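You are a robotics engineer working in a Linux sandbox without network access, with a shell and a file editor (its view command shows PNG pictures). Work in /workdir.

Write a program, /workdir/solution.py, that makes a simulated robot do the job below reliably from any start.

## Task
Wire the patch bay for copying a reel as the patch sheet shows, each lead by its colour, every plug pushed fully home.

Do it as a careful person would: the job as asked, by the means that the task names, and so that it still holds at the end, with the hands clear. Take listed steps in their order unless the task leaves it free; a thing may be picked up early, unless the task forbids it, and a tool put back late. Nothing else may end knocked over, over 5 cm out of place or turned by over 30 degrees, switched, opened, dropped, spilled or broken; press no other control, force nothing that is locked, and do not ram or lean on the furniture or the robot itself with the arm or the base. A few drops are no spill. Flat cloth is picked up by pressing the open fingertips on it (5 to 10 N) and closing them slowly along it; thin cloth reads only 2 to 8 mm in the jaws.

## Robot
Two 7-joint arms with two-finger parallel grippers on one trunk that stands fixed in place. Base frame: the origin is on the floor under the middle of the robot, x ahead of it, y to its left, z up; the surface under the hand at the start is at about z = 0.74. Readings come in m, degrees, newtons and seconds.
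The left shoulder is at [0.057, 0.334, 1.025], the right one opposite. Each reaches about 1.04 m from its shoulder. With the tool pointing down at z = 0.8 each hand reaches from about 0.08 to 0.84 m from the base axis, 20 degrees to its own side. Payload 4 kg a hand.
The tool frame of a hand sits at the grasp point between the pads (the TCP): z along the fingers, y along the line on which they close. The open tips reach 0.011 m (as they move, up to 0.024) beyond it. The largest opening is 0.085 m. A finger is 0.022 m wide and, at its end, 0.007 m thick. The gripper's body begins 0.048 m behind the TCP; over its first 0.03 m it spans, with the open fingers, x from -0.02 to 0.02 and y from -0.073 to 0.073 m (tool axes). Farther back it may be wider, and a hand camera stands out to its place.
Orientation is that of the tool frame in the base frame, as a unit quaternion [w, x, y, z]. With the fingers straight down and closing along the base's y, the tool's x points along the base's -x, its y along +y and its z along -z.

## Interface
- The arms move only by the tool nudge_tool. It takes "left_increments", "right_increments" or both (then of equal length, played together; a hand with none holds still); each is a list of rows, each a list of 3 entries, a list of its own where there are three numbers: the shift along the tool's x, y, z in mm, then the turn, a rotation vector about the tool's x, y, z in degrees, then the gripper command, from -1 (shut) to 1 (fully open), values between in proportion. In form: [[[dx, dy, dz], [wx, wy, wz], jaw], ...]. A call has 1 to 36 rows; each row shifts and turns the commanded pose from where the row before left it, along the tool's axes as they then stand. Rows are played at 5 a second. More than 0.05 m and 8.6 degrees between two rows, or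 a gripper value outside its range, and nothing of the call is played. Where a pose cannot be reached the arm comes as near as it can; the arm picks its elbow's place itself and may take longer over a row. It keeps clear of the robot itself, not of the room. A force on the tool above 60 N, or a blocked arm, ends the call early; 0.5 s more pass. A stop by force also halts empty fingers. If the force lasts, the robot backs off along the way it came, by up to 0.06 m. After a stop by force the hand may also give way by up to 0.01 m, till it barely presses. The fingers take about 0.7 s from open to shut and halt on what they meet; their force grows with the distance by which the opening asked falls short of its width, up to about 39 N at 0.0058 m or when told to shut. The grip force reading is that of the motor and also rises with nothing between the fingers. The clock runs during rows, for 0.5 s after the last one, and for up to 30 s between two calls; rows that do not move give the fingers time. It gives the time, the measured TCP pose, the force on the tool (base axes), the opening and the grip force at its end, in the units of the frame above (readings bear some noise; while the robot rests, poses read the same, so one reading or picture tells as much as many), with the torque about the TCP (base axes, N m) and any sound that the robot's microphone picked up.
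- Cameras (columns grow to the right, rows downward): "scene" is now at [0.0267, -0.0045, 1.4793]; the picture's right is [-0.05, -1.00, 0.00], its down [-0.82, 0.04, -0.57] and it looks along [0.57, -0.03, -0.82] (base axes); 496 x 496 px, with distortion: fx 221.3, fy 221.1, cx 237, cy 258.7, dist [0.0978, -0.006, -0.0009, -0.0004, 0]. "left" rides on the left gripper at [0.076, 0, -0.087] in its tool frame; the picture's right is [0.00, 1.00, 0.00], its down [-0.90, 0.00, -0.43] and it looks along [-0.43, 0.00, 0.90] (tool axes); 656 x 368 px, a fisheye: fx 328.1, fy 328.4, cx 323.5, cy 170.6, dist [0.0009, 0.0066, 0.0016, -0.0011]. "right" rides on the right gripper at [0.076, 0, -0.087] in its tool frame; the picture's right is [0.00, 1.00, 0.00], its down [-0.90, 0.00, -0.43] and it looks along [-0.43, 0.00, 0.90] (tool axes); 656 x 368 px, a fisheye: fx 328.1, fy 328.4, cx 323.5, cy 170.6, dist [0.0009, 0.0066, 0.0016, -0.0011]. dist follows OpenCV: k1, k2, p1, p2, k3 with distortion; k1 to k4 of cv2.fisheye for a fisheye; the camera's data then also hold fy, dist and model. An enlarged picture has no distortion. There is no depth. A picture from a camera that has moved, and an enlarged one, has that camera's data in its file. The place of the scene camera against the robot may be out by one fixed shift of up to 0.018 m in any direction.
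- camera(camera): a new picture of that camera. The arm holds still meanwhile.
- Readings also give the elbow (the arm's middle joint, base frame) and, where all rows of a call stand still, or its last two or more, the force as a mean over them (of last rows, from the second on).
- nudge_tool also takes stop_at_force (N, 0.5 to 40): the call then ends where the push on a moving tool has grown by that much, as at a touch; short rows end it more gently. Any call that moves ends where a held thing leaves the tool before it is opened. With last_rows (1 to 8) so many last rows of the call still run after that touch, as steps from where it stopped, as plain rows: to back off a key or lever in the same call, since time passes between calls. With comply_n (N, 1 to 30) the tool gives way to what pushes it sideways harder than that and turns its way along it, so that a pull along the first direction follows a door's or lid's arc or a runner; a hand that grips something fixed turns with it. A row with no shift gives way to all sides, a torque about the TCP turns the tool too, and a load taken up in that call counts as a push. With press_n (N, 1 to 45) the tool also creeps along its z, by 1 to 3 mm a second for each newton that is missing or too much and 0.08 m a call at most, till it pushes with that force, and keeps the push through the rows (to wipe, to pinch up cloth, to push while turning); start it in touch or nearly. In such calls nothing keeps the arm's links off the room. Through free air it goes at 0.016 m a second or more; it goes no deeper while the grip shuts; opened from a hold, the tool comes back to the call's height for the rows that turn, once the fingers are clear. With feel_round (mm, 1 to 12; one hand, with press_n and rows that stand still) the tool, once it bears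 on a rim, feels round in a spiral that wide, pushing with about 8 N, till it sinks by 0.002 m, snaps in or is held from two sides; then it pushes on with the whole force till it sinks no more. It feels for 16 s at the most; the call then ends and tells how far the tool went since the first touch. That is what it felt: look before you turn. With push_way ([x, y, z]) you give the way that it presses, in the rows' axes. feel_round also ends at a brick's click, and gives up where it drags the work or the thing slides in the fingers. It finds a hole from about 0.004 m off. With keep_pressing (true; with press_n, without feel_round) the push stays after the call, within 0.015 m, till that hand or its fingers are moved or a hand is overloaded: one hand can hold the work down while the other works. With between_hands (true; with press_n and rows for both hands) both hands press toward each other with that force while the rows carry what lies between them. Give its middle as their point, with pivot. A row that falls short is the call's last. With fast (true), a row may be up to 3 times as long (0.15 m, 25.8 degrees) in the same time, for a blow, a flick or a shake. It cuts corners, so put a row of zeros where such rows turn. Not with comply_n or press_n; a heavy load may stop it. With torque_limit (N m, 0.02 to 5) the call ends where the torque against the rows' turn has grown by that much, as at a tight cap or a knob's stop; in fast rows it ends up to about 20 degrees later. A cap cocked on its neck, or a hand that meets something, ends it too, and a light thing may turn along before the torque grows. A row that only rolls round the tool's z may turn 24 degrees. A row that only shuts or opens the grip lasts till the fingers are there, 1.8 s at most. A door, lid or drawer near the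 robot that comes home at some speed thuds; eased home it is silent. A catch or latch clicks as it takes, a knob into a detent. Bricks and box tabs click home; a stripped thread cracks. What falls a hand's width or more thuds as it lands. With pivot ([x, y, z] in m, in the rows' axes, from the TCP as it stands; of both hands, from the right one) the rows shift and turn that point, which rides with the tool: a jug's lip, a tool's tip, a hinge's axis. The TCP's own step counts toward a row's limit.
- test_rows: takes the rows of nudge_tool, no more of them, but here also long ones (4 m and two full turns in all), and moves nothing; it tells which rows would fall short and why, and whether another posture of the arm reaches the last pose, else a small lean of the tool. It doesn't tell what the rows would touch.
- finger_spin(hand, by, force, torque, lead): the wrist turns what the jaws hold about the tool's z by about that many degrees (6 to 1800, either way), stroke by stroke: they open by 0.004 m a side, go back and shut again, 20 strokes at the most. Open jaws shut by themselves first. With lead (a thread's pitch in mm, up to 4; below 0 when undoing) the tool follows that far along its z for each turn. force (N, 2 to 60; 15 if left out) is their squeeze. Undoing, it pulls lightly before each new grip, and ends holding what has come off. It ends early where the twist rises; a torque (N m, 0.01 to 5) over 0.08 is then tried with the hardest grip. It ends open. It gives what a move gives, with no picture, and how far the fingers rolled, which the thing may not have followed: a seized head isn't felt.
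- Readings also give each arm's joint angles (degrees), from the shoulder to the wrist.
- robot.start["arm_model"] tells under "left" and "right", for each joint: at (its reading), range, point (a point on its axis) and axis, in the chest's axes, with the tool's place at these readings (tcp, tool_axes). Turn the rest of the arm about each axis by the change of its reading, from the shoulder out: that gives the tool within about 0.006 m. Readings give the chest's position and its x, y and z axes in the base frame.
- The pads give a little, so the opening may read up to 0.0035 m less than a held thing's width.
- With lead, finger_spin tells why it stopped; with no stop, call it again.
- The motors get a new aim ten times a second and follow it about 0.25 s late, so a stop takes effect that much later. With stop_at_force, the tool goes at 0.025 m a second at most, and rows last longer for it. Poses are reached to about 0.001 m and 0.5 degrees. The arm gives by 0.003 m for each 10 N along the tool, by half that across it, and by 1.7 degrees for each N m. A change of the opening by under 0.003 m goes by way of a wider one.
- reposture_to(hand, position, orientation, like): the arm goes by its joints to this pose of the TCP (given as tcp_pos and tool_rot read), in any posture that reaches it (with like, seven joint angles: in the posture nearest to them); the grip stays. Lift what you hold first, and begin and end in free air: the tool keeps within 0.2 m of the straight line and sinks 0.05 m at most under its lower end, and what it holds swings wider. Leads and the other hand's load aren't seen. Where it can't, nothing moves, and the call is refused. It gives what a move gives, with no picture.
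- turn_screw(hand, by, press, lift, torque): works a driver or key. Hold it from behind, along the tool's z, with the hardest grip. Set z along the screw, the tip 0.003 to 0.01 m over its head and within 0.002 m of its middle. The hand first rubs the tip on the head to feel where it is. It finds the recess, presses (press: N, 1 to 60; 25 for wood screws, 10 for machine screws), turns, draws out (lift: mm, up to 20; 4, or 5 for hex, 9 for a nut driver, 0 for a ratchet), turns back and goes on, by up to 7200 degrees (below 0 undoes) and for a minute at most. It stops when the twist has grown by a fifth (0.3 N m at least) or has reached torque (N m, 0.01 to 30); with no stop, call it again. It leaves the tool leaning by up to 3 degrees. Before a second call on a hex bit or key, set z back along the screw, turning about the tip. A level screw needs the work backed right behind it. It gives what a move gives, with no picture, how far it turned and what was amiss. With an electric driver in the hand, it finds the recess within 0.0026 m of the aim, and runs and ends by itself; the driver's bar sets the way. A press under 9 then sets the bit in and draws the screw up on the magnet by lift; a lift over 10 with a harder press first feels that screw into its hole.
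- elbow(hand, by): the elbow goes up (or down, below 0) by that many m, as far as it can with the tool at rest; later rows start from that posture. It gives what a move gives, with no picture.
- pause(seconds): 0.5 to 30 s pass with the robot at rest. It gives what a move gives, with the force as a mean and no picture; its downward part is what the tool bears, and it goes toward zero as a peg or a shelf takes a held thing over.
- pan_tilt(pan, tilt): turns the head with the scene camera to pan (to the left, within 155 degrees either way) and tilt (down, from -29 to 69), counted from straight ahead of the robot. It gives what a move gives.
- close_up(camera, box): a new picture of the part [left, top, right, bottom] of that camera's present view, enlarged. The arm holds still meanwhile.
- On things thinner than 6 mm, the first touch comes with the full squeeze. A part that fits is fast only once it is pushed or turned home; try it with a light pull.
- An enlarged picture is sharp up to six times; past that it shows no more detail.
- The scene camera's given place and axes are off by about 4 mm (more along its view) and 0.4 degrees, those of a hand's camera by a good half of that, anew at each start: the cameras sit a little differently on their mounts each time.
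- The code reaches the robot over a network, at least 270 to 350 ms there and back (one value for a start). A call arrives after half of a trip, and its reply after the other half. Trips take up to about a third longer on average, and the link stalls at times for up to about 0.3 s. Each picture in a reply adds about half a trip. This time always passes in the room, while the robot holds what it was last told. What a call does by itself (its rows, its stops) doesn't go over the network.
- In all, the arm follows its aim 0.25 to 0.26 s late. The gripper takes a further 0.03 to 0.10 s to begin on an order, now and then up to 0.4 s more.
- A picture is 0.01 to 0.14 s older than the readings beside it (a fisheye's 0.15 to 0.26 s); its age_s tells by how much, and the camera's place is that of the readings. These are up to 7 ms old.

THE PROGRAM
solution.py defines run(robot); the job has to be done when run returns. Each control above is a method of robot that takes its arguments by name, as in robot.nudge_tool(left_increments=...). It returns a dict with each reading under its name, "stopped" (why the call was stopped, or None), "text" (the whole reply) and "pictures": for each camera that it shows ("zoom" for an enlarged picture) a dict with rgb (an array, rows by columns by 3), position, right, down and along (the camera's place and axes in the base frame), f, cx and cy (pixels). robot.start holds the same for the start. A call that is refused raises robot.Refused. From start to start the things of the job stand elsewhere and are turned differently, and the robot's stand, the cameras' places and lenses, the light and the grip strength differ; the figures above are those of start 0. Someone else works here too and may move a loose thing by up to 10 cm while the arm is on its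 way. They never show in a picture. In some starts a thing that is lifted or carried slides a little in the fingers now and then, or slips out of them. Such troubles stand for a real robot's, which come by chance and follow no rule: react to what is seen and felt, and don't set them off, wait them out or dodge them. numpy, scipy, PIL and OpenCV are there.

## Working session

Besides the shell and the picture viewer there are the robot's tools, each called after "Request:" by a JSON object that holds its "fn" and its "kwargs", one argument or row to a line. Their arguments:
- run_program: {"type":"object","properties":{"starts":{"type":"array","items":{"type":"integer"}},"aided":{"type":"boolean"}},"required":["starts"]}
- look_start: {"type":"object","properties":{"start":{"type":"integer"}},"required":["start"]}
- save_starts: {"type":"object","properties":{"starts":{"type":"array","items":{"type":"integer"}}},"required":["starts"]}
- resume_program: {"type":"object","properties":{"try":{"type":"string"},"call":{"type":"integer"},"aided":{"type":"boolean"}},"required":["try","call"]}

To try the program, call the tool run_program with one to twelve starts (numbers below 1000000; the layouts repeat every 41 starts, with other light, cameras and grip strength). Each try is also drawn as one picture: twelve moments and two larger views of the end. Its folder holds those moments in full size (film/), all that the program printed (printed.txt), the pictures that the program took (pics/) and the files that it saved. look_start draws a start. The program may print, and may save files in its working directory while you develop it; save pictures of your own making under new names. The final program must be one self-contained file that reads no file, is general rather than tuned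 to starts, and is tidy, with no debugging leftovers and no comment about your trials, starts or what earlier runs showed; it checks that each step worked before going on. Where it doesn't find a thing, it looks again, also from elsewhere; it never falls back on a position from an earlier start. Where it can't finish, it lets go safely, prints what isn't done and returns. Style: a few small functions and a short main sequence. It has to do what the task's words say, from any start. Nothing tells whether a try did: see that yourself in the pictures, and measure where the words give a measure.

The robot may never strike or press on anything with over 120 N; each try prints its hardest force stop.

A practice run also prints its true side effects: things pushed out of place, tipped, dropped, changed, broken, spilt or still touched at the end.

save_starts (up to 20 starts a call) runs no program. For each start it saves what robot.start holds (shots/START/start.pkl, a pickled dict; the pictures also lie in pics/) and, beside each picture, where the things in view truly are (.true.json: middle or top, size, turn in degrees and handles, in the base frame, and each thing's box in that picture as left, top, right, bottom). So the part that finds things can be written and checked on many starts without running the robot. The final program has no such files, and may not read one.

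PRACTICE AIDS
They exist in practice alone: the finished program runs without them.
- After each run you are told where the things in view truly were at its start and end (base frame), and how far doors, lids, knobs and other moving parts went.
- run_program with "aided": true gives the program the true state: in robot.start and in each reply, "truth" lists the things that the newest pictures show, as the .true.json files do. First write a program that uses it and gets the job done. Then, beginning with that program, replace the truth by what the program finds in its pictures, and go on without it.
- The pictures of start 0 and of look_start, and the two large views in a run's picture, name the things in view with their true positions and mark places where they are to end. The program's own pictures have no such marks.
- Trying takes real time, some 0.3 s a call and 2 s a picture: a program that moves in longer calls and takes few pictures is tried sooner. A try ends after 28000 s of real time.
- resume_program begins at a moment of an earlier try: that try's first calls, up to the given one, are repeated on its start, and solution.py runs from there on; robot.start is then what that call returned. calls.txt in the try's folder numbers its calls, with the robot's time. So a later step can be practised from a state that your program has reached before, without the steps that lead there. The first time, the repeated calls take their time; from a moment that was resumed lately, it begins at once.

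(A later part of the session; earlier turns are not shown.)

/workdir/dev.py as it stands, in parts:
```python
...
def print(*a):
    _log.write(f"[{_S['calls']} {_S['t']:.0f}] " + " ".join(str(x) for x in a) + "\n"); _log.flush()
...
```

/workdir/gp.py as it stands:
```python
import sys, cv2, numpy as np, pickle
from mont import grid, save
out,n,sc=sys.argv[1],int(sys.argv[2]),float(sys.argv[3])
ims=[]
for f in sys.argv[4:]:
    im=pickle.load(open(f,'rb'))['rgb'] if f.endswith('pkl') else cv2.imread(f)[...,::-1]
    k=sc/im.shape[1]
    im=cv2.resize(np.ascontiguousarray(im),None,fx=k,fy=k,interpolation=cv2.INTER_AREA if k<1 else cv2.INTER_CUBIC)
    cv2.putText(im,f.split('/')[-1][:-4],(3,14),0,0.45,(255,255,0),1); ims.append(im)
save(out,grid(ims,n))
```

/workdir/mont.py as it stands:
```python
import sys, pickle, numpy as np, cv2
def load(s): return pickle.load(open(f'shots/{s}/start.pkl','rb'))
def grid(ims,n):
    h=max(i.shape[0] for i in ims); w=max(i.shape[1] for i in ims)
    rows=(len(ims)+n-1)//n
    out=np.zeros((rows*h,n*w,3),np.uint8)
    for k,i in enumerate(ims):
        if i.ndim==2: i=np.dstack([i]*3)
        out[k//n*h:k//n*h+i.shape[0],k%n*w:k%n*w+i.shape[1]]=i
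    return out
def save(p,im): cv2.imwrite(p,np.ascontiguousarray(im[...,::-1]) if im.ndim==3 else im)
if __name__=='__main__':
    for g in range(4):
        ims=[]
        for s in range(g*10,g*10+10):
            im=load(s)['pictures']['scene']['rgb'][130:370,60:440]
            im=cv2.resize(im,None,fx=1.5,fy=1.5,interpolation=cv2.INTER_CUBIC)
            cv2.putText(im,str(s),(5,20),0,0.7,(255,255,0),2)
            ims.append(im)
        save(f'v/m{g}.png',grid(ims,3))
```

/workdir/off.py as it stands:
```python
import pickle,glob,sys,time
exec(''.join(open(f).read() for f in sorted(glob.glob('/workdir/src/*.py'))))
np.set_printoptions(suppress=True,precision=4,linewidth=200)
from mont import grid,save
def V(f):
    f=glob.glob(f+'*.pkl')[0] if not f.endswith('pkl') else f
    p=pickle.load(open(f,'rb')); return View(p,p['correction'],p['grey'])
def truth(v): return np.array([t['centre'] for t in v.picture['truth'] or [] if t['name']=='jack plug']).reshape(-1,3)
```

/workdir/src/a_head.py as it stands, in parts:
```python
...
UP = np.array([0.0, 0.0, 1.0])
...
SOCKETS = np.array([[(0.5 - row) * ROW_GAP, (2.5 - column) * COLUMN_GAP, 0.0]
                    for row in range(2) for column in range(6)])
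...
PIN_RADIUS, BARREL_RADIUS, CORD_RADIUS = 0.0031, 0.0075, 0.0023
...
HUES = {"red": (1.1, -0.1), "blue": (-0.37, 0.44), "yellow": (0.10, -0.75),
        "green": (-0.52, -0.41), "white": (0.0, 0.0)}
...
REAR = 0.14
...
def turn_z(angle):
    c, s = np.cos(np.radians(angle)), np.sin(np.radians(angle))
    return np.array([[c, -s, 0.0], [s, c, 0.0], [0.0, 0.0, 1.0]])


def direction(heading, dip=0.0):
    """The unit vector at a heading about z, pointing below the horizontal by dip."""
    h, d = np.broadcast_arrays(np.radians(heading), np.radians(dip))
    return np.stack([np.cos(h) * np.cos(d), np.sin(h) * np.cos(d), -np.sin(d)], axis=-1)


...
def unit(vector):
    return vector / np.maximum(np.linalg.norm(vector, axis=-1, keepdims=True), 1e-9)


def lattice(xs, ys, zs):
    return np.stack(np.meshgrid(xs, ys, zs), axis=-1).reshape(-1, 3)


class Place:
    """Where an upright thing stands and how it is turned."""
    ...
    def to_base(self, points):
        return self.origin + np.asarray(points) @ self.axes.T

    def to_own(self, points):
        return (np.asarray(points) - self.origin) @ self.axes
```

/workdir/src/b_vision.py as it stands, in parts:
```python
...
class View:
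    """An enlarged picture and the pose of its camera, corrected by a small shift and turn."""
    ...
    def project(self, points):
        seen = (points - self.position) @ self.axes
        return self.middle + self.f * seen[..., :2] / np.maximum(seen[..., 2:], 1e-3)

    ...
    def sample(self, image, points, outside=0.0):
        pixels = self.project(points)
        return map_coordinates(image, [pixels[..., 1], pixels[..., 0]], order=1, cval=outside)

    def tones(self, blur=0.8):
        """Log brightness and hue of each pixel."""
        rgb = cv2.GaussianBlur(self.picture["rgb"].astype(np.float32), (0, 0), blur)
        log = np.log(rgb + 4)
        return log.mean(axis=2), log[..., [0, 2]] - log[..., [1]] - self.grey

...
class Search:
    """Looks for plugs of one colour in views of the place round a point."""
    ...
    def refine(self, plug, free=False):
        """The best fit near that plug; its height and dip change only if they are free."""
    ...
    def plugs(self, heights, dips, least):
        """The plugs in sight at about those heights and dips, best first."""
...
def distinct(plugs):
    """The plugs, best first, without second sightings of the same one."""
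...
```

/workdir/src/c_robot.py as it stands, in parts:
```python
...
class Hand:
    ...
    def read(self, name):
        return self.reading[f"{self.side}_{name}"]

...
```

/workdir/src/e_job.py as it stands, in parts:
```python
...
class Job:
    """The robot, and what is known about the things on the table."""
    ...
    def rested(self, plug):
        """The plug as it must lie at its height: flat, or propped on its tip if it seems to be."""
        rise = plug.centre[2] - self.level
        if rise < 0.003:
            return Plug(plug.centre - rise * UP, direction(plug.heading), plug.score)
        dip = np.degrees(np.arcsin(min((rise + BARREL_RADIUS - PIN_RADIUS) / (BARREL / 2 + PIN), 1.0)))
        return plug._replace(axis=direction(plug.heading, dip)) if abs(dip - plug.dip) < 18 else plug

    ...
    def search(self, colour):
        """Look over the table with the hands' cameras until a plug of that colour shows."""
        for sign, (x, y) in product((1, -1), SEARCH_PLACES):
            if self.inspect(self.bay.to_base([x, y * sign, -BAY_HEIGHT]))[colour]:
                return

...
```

```bash
cd /workdir && cat > t20.py <<'E'
# regression of scan + inspect detection against truth
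import pickle,glob,sys,re,time
exec(''.join(open(f).read() for f in sorted(glob.glob(sys.argv[1]+'/*.py'))))
np.set_printoptions(suppress=True,precision=3,linewidth=200)
def V(f):
    p=pickle.load(open(f,'rb')); return View(p,p['correction'],p['grey'])
def truth(v): return np.array([t['centre'] for t in v.picture['truth'] or [] if t['name']=='jack plug']).reshape(-1,3)
class J: level=0.7475
hit=miss=false=0; sh=sm=sf=0; t0=time.process_time(); n=0
for run in sorted(glob.glob('runs/030_*')):
    log=open(run+'/log.txt').read()
    m=re.search(r'cal Place\(\[([^]]*)\] (\S+)\)',log); bay=Place(*map(float,m[1].split()),float(m[2]))
    fs=sorted(glob.glob(run+'/*_inspect_*.pkl'))[:44]
    for a,b in zip(fs[::2],fs[1::2]) if sys.argv[2]=='i' else ():
        vs=[V(a),V(b)]; point=vs[0].picture['point']; T=truth(vs[1]); found=[]; n+=1
        for c in HUES:
            s=Search(vs,c,point)
            found+=[(c,p) for p in (s.refine(Job.rested(J,p)) for p in s.plugs(0.7475+np.arange(0,0.11,0.004),[-25,0,25,50,75],0.55)) if p.score>0.6]
        for t in T:
            if np.linalg.norm((t-point)[:2])<0.05 and t[2]<0.79:
                if any(np.linalg.norm(p.centre+0.009*p.axis-t)<0.006 and p.score>0.72 for c,p in found): hit+=1
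                else: miss+=1; print('miss',a,t,point)
        for c,p in found:
            if np.linalg.norm(T-p.centre-0.009*p.axis,axis=1).min()>0.008: false+=1; print('false',a[5:],c,bay.to_own(p.centre),round(p.score,2),round(p.dip))
    fs=sorted(glob.glob(run+'/*_scan_*.pkl'))
    for k in range(0,min(len(fs)-3,64),8) if sys.argv[2]=='s' else ():
        found=[]; n+=1
        for f in fs[k+1:k+4]:
            v=V(f); T=truth(v)
            for c in HUES: found+=[(c,p) for p in Search([v],c,v.picture['point']).plugs([0.7475],[0],0.4) if -0.3<bay.to_own(p.centre)[0]<REAR]
        if len(T)!=10: continue
        for i,t in enumerate(T):
            if t[2]<0.755:
                c0=list(HUES)[i//2]; best=distinct([p for c,p in found if c==c0])
                rank=[j for j,p in enumerate(best) if np.linalg.norm(p.centre-t)<0.025]
                if rank: sh+=1; sf+=rank[0]>1
                else: sm+=1
print(sys.argv[1],hit,miss,false,'scan',sh,sm,'ranked low',sf,'cpu',round((time.process_time()-t0)/n,2))
E
(python t20.py src i > o1.txt; python t20.py src s >> o1.txt) & (python t20.py old30 i > o2.txt;  python t20.py old30 s >> o2.txt); wait; tail -42 o1.txt | cut -c1-150; tail -2 o2.txt
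```

```text
false 030_start46/102_inspect_r.pkl yellow [ 0.132 -0.087  0.015] 0.76 -43
false 030_start46/102_inspect_r.pkl yellow [ 0.037 -0.019 -0.004] 0.68 80
false 030_start46/102_inspect_r.pkl green [ 0.126 -0.094 -0.007] 0.66 57
false 030_start46/111_inspect_r.pkl blue [ 0.145 -0.089  0.029] 0.73 43
false 030_start46/111_inspect_r.pkl blue [ 0.151 -0.077  0.024] 0.7 46
false 030_start46/111_inspect_r.pkl blue [ 0.133 -0.092  0.041] 0.61 -33
false 030_start46/111_inspect_r.pkl yellow [ 0.134 -0.084  0.013] 0.73 43
false 030_start46/111_inspect_r.pkl yellow [ 0.126 -0.088  0.023] 0.64 -38
false 030_start46/111_inspect_r.pkl green [ 0.127 -0.093 -0.008] 0.67 56
false 030_start46/120_inspect_r.pkl blue [ 0.143 -0.087  0.031] 0.76 -43
false 030_start46/120_inspect_r.pkl blue [ 0.155 -0.096  0.015] 0.63 54
false 030_start46/120_inspect_r.pkl blue [ 0.134 -0.083  0.041] 0.6 -36
false 030_start46/120_inspect_r.pkl yellow [ 0.133 -0.086  0.013] 0.77 -43
false 030_start46/120_inspect_r.pkl green [ 0.127 -0.092 -0.008] 0.66 56
false 030_start46/120_inspect_r.pkl green [ 0.036 -0.068  0.031] 0.61 48
false 030_start47/034_inspect_l.pkl white [-0.055  0.124 -0.004] 0.6 -23
false 030_start47/041_inspect_r.pkl white [-0.058 -0.054  0.   ] 0.65 -1
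false 030_start47/056_inspect_r.pkl blue [-0.131 -0.171  0.052] 0.62 8
false 030_start47/056_inspect_r.pkl white [-0.057 -0.126  0.001] 0.65 29
false 030_start47/056_inspect_r.pkl white [-0.056 -0.093 -0.002] 0.63 5
false 030_start47/064_inspect_r.pkl green [-0.02  -0.242 -0.042] 0.61 0
false 030_start52/027_inspect_r.pkl white [-0.057 -0.11   0.004] 0.61 24
false 030_start52/035_inspect_l.pkl white [-0.057  0.127 -0.01 ] 0.61 -3
false 030_start52/042_inspect_r.pkl yellow [-0.106  0.12  -0.039] 0.61 -35
false 030_start52/092_inspect_l.pkl white [-0.027  0.225 -0.042] 0.79 0
false 030_start56/043_inspect_l.pkl red [-0.104  0.224 -0.037] 0.8 -25
false 030_start56/043_inspect_l.pkl white [-0.056  0.128  0.001] 0.61 49
false 030_start56/058_inspect_l.pkl red [-0.097  0.231  0.056] 0.61 1
false 030_start57/027_inspect_l.pkl red [-0.083  0.257 -0.042] 0.6 0
false 030_start57/074_inspect_r.pkl green [-0.01  -0.292  0.057] 0.61 -4
false 030_start59/034_inspect_l.pkl yellow [-0.15   0.198  0.027] 0.72 17
false 030_start59/051_inspect_r.pkl white [-0.056  0.126 -0.001] 0.61 13
false 030_start59/061_inspect_r.pkl yellow [-0.104  0.157 -0.042] 0.63 0
false 030_start59/061_inspect_r.pkl white [-0.058  0.124  0.002] 0.62 -3
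false 030_start59/071_inspect_l.pkl red [-0.09   0.29  -0.039] 0.8 -28
false 030_start59/077_inspect_l.pkl red [-0.082  0.309 -0.042] 0.64 0
false 030_start59/087_inspect_l.pkl white [ 0.057  0.125 -0.005] 0.63 -31
false 030_start59/097_inspect_r.pkl white [-0.056 -0.005  0.001] 0.62 30
false 030_start59/099_inspect_r.pkl white [ 0.055  0.124 -0.   ] 0.65 0
false 030_start72/081_inspect_l.pkl red [-0.057  0.265  0.055] 0.61 -1
src 216 0 59 scan 0 0 ranked low 0 cpu 2.24
src 0 0 0 scan 468 1 ranked low 11 cpu 2.11
old30 215 1 27 scan 0 0 ranked low 0 cpu 2.12
old30 0 0 0 scan 458 11 ranked low 11 cpu 1.06
```

```bash
cd /workdir && for f in o1.txt o2.txt; do echo $f; grep false $f | awk '{s=$(NF-1); if (s>0.68) print}' | grep -v '\[ 0.1' | cut -c1-120; done; python gp.py v/a.png 4 450 runs/030_start52/092_inspect_l.pkl runs/030_start56/043_inspect_l.pkl runs/030_start59/071_inspect_l.pkl runs/030_start59/034_inspect_l.pkl
```

```text
o1.txt
false 030_start52/092_inspect_l.pkl white [-0.027  0.225 -0.042] 0.79 0
false 030_start56/043_inspect_l.pkl red [-0.104  0.224 -0.037] 0.8 -25
false 030_start59/034_inspect_l.pkl yellow [-0.15   0.198  0.027] 0.72 17
false 030_start59/071_inspect_l.pkl red [-0.09   0.29  -0.039] 0.8 -28
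o2.txt
false 030_start52/092_inspect_l.pkl white [-0.026  0.226 -0.033] 0.81 -23
false 030_start56/043_inspect_l.pkl red [-0.061  0.22  -0.037] 0.87 -25
false 030_start56/043_inspect_l.pkl red [-0.104  0.224 -0.037] 0.8 -25
false 030_start59/071_inspect_l.pkl red [-0.09   0.29  -0.039] 0.8 -28
```

View /workdir/v/a.png

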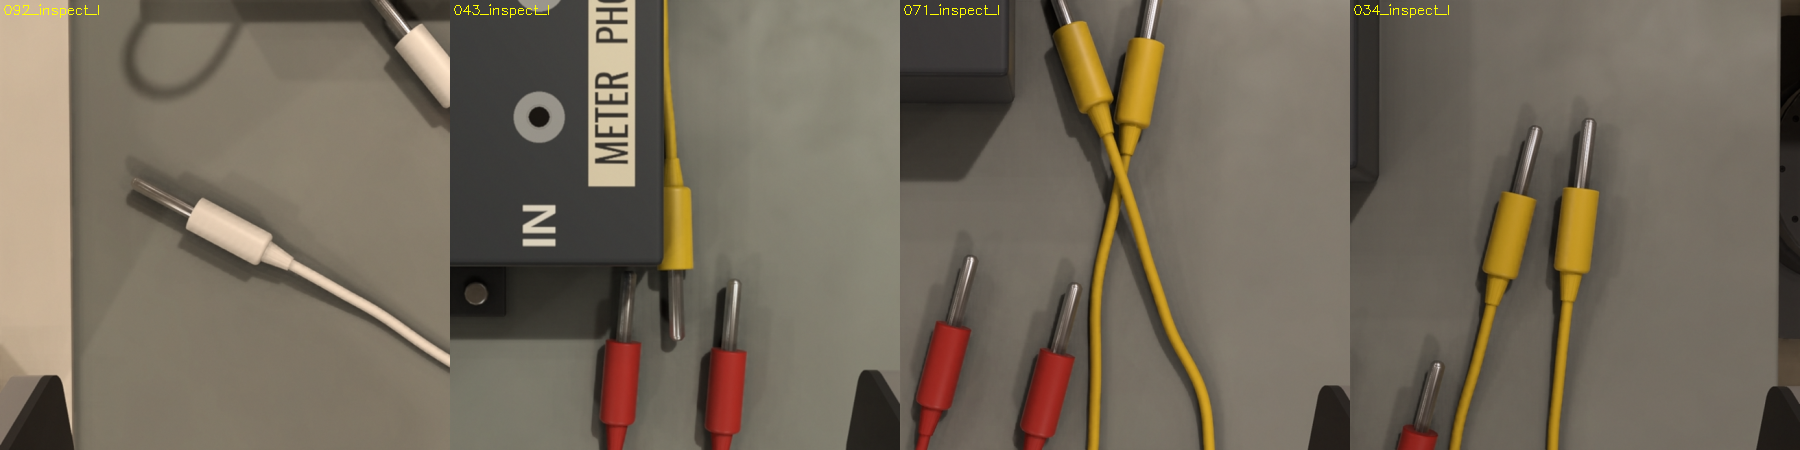

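```bash
cd /workdir && cat > t21.py <<'E'
# collect insert pictures with outcome
from off import *
import re
out=[]
for run in sorted(glob.glob('runs/02[69]_*')+glob.glob('runs/030_*')):
    L=open(run+'/log.txt').read().splitlines()
    bays=[Place(*map(float,m[1].split()),float(m[2])) for l in L if (m:=re.search(r'cal Place\(\[([^]]*)\] (\S+)\)',l))]
    for i,l in enumerate(L):
        m=re.search(r'> insert \[(\w+), T\((\d+) h(\S+)\)\]',l)
        if not m: continue
        pic=None; pecks=[]; 
        for k in L[i+1:i+40]:
            if (p:=re.search(r'pic (\S+)',k)) and not pic: pic=p[1]
            if (p:=re.search(r'peck \(([^)]*)\) (\S+)',k)): pecks.append((eval(p[1]),float(p[2])))
            if 'push' in k or '!' in k or 'home' in k: break
        if pic and len(pecks)>1:
            out.append(dict(f=f'{run}/{pic}.pkl',side=m[1],socket=int(m[2]),heading=float(m[3]),bay=tuple(np.r_[(b:=bays[m[1]=='right']).origin,b.turn]),pecks=pecks))
pickle.dump(out,open('t21.pkl','wb')); print(len(out))
from collections import Counter
for slant in (True,False):
    c=Counter()
    for o in out:
        v=pickle.load(open(o['f'],'rb')); o['tilt']=v['holds'][o['side']][0]
        if (o['tilt']==30)==slant: c[(round(o['pecks'][-1][0][0]*1000,1),o['pecks'][-1][0][1]) if o['pecks'][-1][1]<-8 else 'fail']+=1
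    print(slant,c)
pickle.dump(out,open('t21.pkl','wb'))
st=[o for o in out if o['tilt']!=30]
ims=[cv2.resize(V(o['f']).picture['rgb'],(400,400)) for o in st[::len(st)//12][:12]]
save('v/a.png',grid(ims,4))
E
python t21.py
```

```text
329Traceback (most recent call last):
  File "/workdir/t21.py", line 23, in <module>
    v=pickle.load(open(o['f'],'rb')); o['tilt']=v['holds'][o['side']][0]
                                                ~^^^^^^^^^
KeyError: 'holds'
```

View /workdir/v/a.png

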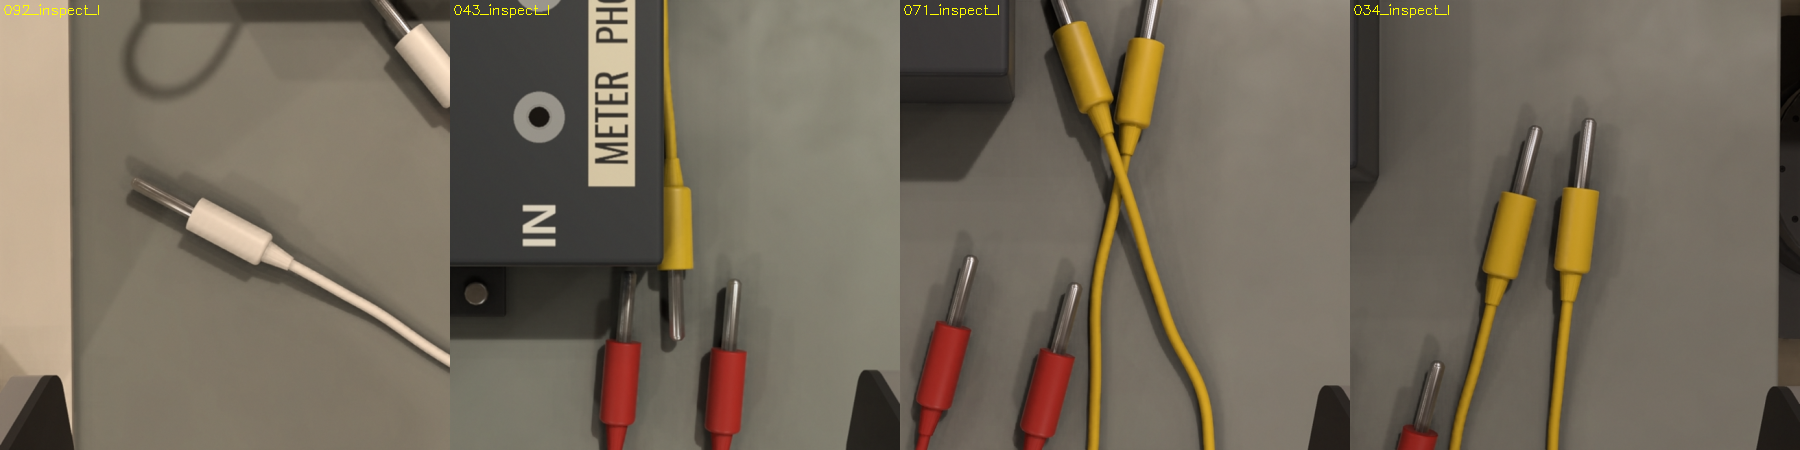

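```bash
cd /workdir && sed -i "s/v\['holds'\]/v['frames']['holds']/" t21.py && python t21.py
```

```text
329
True Counter({(0.0, 0.0): 149, 'fail': 7, (1.8, 0.0): 6, (-1.8, 0.0): 5, (-3.6, 0.0): 2, (-7.2, 0.0): 1, (-5.4, 0.0): 1})
False Counter({(0.0, 0.0): 105, (-1.8, 0.0): 30, (-3.6, 0.0): 9, (1.8, 0.0): 6, (-5.4, 0.0): 4, (3.6, 0.0): 1, 'fail': 1, (-7.2, 0.0): 1, (5.4, 0.0): 1})
```

View /workdir/v/a.png

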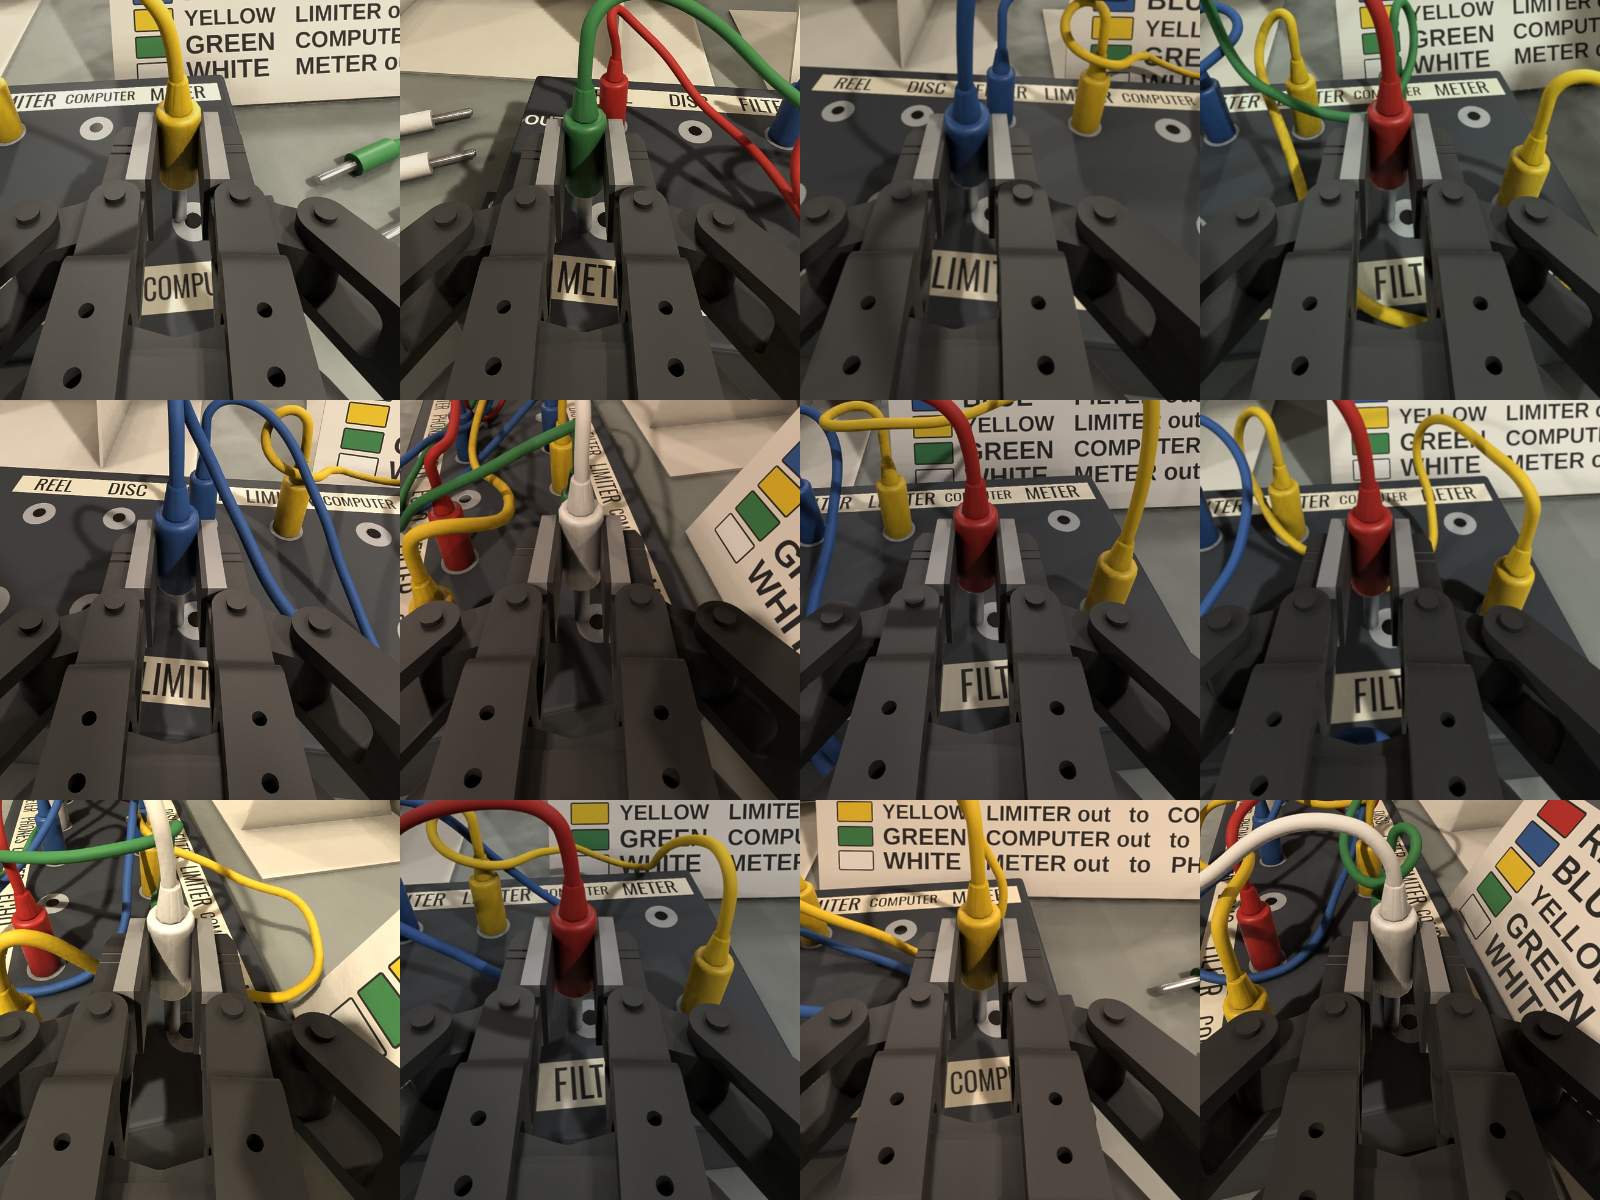

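```bash
cd /workdir && cat > t22.py <<'E'
from off import *
O=pickle.load(open('t21.pkl','rb'))
CL=float(sys.argv[1]) if len(sys.argv)>1 else 0.03
def pin_offset(view, tip, heading):
    offsets = lattice(np.arange(-0.010, 0.0101, 0.0002), np.arange(-0.0012, 0.0013, 0.0002), [0]) @ turn_z(heading).T
    centres = tip + PIN_RADIUS * UP + offsets
    side = direction(heading + 90)
    ahead = unit(np.cross(side, tip - view.position)); ahead *= -np.sign(ahead[2])
    a = np.radians(np.arange(-90, 91, 15))
    arc = np.outer(np.cos(a), ahead) + np.outer(np.sin(a), side)
    normals = np.vstack([arc, [side, -side] * 8])
    points = PIN_RADIUS * normals + np.r_[np.zeros(len(a)), np.repeat([1, 2, 3, 4, 5, -3, -4, -5], 2) * 0.0015][:, None] * UP
    weights = np.r_[np.full(len(a), 1 / len(a)), np.full(10, 0.07), np.full(6, -0.1)]
    b = view.tones()[0]
    p = centres[:, None] + points
    step = np.abs(view.sample(b, p + 0.0003 * normals) - view.sample(b, p - 0.0003 * normals))
    score = (step / (step + CL * 3)) @ weights
    return offsets[score.argmax()] @ turn_z(heading), score.max(), centres[score.argmax()]
R=[];ims=[]
for o in O:
    v=V(o['f']); pos,ax=v.picture['frames'][o['side']]; tilt,tip=v.picture['frames']['holds'][o['side']]
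    bay=Place(*o['bay']); s=bay.to_base(SOCKETS[o['socket']])
    t=pos+ax@tip; t[2]=s[2]
    off,sc,c=pin_offset(v,t,o['heading'])
    last=o['pecks'][-1]; ok=last[1]<-8
    R.append((tilt==30,ok,last[0][0]*1000,off[0]*1000,off[1]*1000,sc,len(o['pecks'])))
    p=v.project(c).astype(int); im=np.clip(255*(v.picture['rgb']/160)**0.6,0,255).astype(np.uint8).copy()
    cv2.circle(im,tuple(p),2,(255,0,0),-1); q=v.project(t+PIN_RADIUS*UP).astype(int)
    im=cv2.resize(im[q[1]-55:q[1]+55,q[0]-45:q[0]+45],None,fx=2,fy=2); cv2.putText(im,f"{last[0][0]*1000:.0f}{'' if ok else 'F'} {-off[0]*1000:.1f} {sc:.2f}",(2,12),0,0.45,(255,255,0),1); ims.append(im)
R=np.array(R)
for sl in (1,0):
    r=R[R[:,0]==sl]
    for k in sorted(set(np.round(r[r[:,1]==1][:,2],1))):
        x=r[(r[:,1]==1)&(np.abs(r[:,2]-k)<.01)]; print(sl,k,len(x),np.round(np.percentile(-x[:,3],[0,5,25,50,75,95,100]),1),'y',np.round(np.percentile(x[:,4],[5,50,95]),1))
    print('fail',np.round(-r[r[:,1]==0][:,3],1),np.round(r[r[:,1]==0][:,5],2))
bad=[i for i in range(len(R)) if not R[i,1] or abs(R[i,2]+R[i,3])>2.2]
print(len(bad)); save('v/a.png',grid([ims[i] for i in bad[:36]],9))
E
python t22.py
```

```text
1 -7.2 1 [-7.2 -7.2 -7.2 -7.2 -7.2 -7.2 -7.2] y [-1. -1. -1.]
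1 -5.4 1 [-5.8 -5.8 -5.8 -5.8 -5.8 -5.8 -5.8] y [0.4 0.4 0.4]
1 -3.6 2 [-8.  -7.8 -7.1 -6.2 -5.3 -4.6 -4.4] y [0.  0.1 0.2]
1 -1.8 5 [-7.6 -7.4 -6.4 -5.6 -5.  -4.4 -4.2] y [-0.8 -0.4 -0. ]
1 0.0 149 [-9.6 -6.6 -3.6 -2.  -1.2  1.1 10. ] y [-1.  -0.2  0.4]
1 1.8 6 [-5.4 -5.  -3.  -0.7  0.1  4.8  6.4] y [-0.5  0.1  0.4]
fail [-9.8  1.6 -3.4 -4.8 -9.6 -5.2 -5.8] [1.11 0.93 0.9  0.72 1.03 1.06 1.04]
0 -7.2 1 [-2.6 -2.6 -2.6 -2.6 -2.6 -2.6 -2.6] y [1.2 1.2 1.2]
0 -5.4 4 [-5.  -3.8  1.1  3.5  3.8  4.   4. ] y [-0.8 -0.1  1.1]
0 -3.6 9 [-3.8 -3.5 -2.8 -2.4  2.8  8.2  9.6] y [-0.6  0.4  0.9]
0 -1.8 30 [-6.4 -5.6 -3.6 -1.   0.9  7.3  8. ] y [-1.1  0.5  1.2]
0 0.0 105 [-9.6 -4.8 -3.2 -1.8 -1.   0.4  9.8] y [-1.2  0.   1.2]
0 1.8 6 [-7.8 -7.3 -5.4 -4.6 -4.6 -4.3 -4.2] y [-1.   0.3  1. ]
0 3.6 1 [-4.2 -4.2 -4.2 -4.2 -4.2 -4.2 -4.2] y [0.4 0.4 0.4]
0 5.4 1 [-4.2 -4.2 -4.2 -4.2 -4.2 -4.2 -4.2] y [0.6 0.6 0.6]
fail [7.4] [0.81]
180
```

View /workdir/v/a.png

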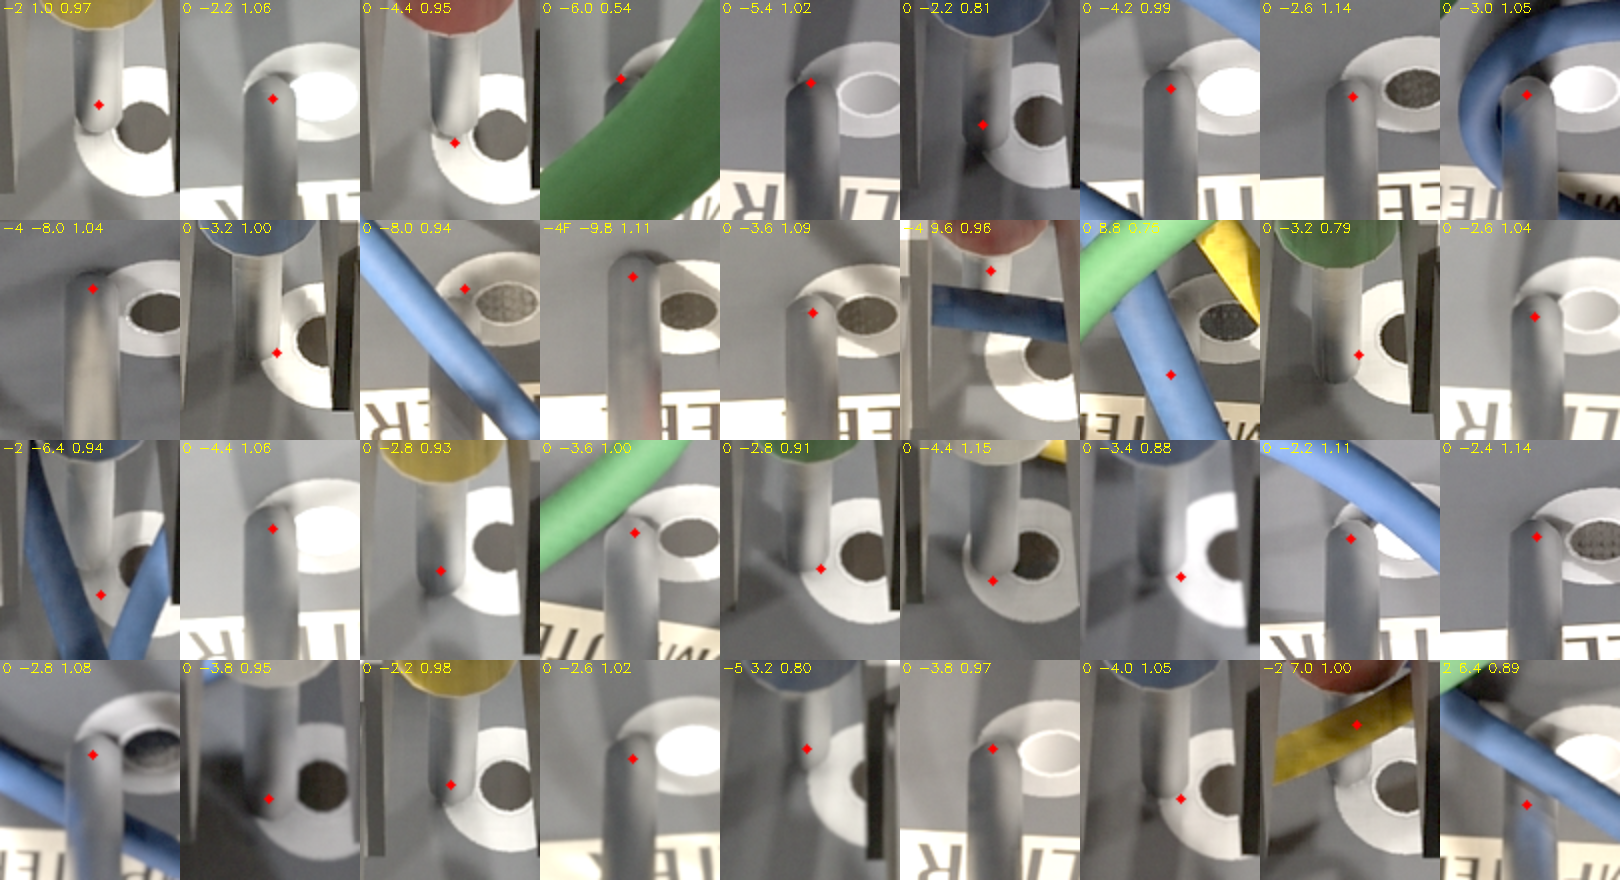

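```bash
cd /workdir && python - <<'E'
import pickle,re
O=pickle.load(open('t21.pkl','rb'))
for o in O:
    if o['pecks'][-1][1]>-8 or len(o['pecks'])>4:
        run=o['f'].rsplit('/',1)[0]; g=re.search(r'grip \w+ 0.0 0.01\d+ (\S+)',open(run+'/log.txt').read())[1]
        print(o['f'][5:-13],g,round(o['tilt']),o['socket'],[(round(p[0][0]*1000),p[1]) for p in o['pecks']])
E
```

```text
026_start10/092 34.6 30 7 [(0, -2.0), (0, -0.1), (2, 0.0), (-2, -0.1), (0, -0.2), (0, -0.2), (4, -0.2), (-4, -9.3)]
026_start12/049 29.0 30 0 [(0, -1.6), (0, -0.1), (2, -0.5), (-2, -1.0), (0, -1.9), (0, -2.8), (4, -4.2), (-4, -5.7)]
026_start12/065 29.0 -78 10 [(0, -4.9), (0, -0.2), (2, 0.1), (-2, -0.0), (0, 0.3), (0, 0.0), (4, -0.1), (-4, -8.8)]
026_start14/085 26.2 -78 10 [(0, -6.3), (0, -0.1), (2, -0.2), (-2, -1.1), (0, -0.3), (0, -0.1), (4, -0.4), (-4, -8.6)]
026_start25/054 37.9 -78 8 [(0, -4.5), (0, 0.1), (2, 0.1), (-2, -0.3), (0, 0.1), (0, 0.0), (4, -0.0), (-4, -2.1), (5, 0.1), (-5, -9.1)]
026_start25/068 37.9 -78 6 [(0, -4.7), (0, 0.3), (2, 0.2), (-2, -0.3), (0, 0.1), (0, -0.1), (4, 0.2), (-4, -1.9), (5, 0.0), (-5, -9.0)]
026_start4/098 23.1 30 7 [(0, -1.8), (0, -0.2), (2, 0.0), (-2, -0.2), (0, -0.2), (0, -0.3), (4, -0.5), (-4, -0.7), (5, -0.8), (-5, -0.8), (7, -0.9), (-7, -8.6)]
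026_start4/105 23.1 -78 5 [(0, -1.4), (0, -0.1), (2, -0.5), (-2, 0.1), (0, -0.1), (0, -0.1), (4, -9.2)]
026_start8/028 29.9 -78 11 [(0, -2.2), (0, -0.0), (2, 0.2), (-2, 0.1), (0, -0.0), (0, -0.2), (4, -0.3), (-4, -0.0), (5, 0.0), (-5, -0.1), (7, -0.0), (-7, 0.1)]
026_start8/056 29.9 -78 8 [(0, -3.9), (0, -0.2), (2, 0.0), (-2, -0.3), (0, 0.1), (0, 0.1), (4, 0.1), (-4, -0.9), (5, -0.1), (-5, -1.5), (7, 0.1), (-7, -9.3)]
029_start17/038 36.6 30 3 [(0, 0.8), (0, -0.3), (2, -0.4), (-2, -0.6), (0, -0.9), (0, -1.1), (4, -1.6), (-4, -2.2), (5, -2.5), (-5, -3.4), (7, -4.4), (-7, -6.1)]
029_start17/096 36.6 30 7 [(0, -3.1), (0, -0.5), (2, -0.6), (-2, -1.1), (0, -1.6), (0, -2.4), (4, -2.8), (-4, -3.4), (5, -4.5), (-5, -5.0), (7, -6.3)]
029_start22/115 28.9 -78 5 [(0, -1.1), (0, 0.0), (2, -0.3), (-2, -0.7), (0, -0.1), (0, 0.0), (4, 0.1), (-4, -9.1)]
029_start34/096 43.2 -78 6 [(0, -3.5), (0, 0.0), (2, 0.2), (-2, -0.2), (0, 0.2), (0, 0.0), (4, -0.1), (-4, -1.1), (5, -0.0), (-5, -9.0)]
029_start37/053 24.6 -78 11 [(0, -4.3), (0, 0.0), (2, 0.0), (-2, -0.8), (0, 0.1), (0, 0.0), (4, -0.1), (-4, -1.7), (5, 0.3), (-5, -9.0)]
029_start6/156 30.6 -78 8 [(0, -2.9), (0, 0.2), (2, 0.3), (-2, -0.9), (0, 0.3), (0, 0.2), (4, 0.3), (-4, -9.5)]
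030_start39/069 34.4 -78 10 [(0, -4.5), (0, -0.1), (-2, 0.1), (2, -0.1), (-4, -9.1)]
030_start39/086 34.4 30 4 [(0, -2.8), (0, 0.1), (-2, -0.1), (2, -0.0), (-4, -8.9)]
030_start44/060 39.9 -78 11 [(0, -2.4), (0, -0.0), (-2, -2.0), (2, -0.0), (-4, -9.9)]
030_start44/092 39.9 -78 6 [(0, 0.8), (0, -0.1), (-2, -1.4), (2, 0.2), (-4, -11.9)]
030_start46/157 38.6 30 4 [(0, 14.9), (0, 0.6), (-2, 1.0), (2, -0.0), (-4, 2.1), (-5, 2.6), (-7, 3.1), (4, -0.6), (5, -1.9), (0, 0.3), (0, 0.1)]
030_start48/101 23.7 -68 5 [(0, -0.7), (0, -0.3), (-2, -0.1), (2, -0.6), (-4, -0.6), (-5, -0.7), (-7, -0.8), (4, -0.9), (5, -9.9)]
030_start56/085 22.3 -78 6 [(0, -5.1), (0, -0.0), (-2, -1.6), (2, 0.1), (-4, -8.8)]
030_start57/093 27.9 30 7 [(0, -0.1), (0, -0.0), (-2, -0.3), (2, -0.3), (-4, -1.3), (-5, -9.3)]
030_start59/022 20.5 30 2 [(0, -1.5), (0, -0.3), (-2, -0.9), (2, -1.6), (-4, -2.2), (-5, -3.4), (-7, -4.8), (4, -6.3)]
030_start59/046 20.5 30 2 [(0, -2.0), (0, 0.0), (-2, -0.5), (2, -0.8), (-4, -0.9), (-5, -2.3), (-7, -3.3), (4, -5.4)]
030_start59/064 20.5 -78 8 [(0, -1.8), (0, -0.2), (-2, -2.1), (2, 0.0), (-4, -9.3)]
030_start59/134 20.5 30 0 [(0, -2.0), (0, -0.4), (-2, -0.5), (2, -1.5), (-4, -2.4), (-5, -3.0), (-7, -4.6), (4, -6.8)]
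```

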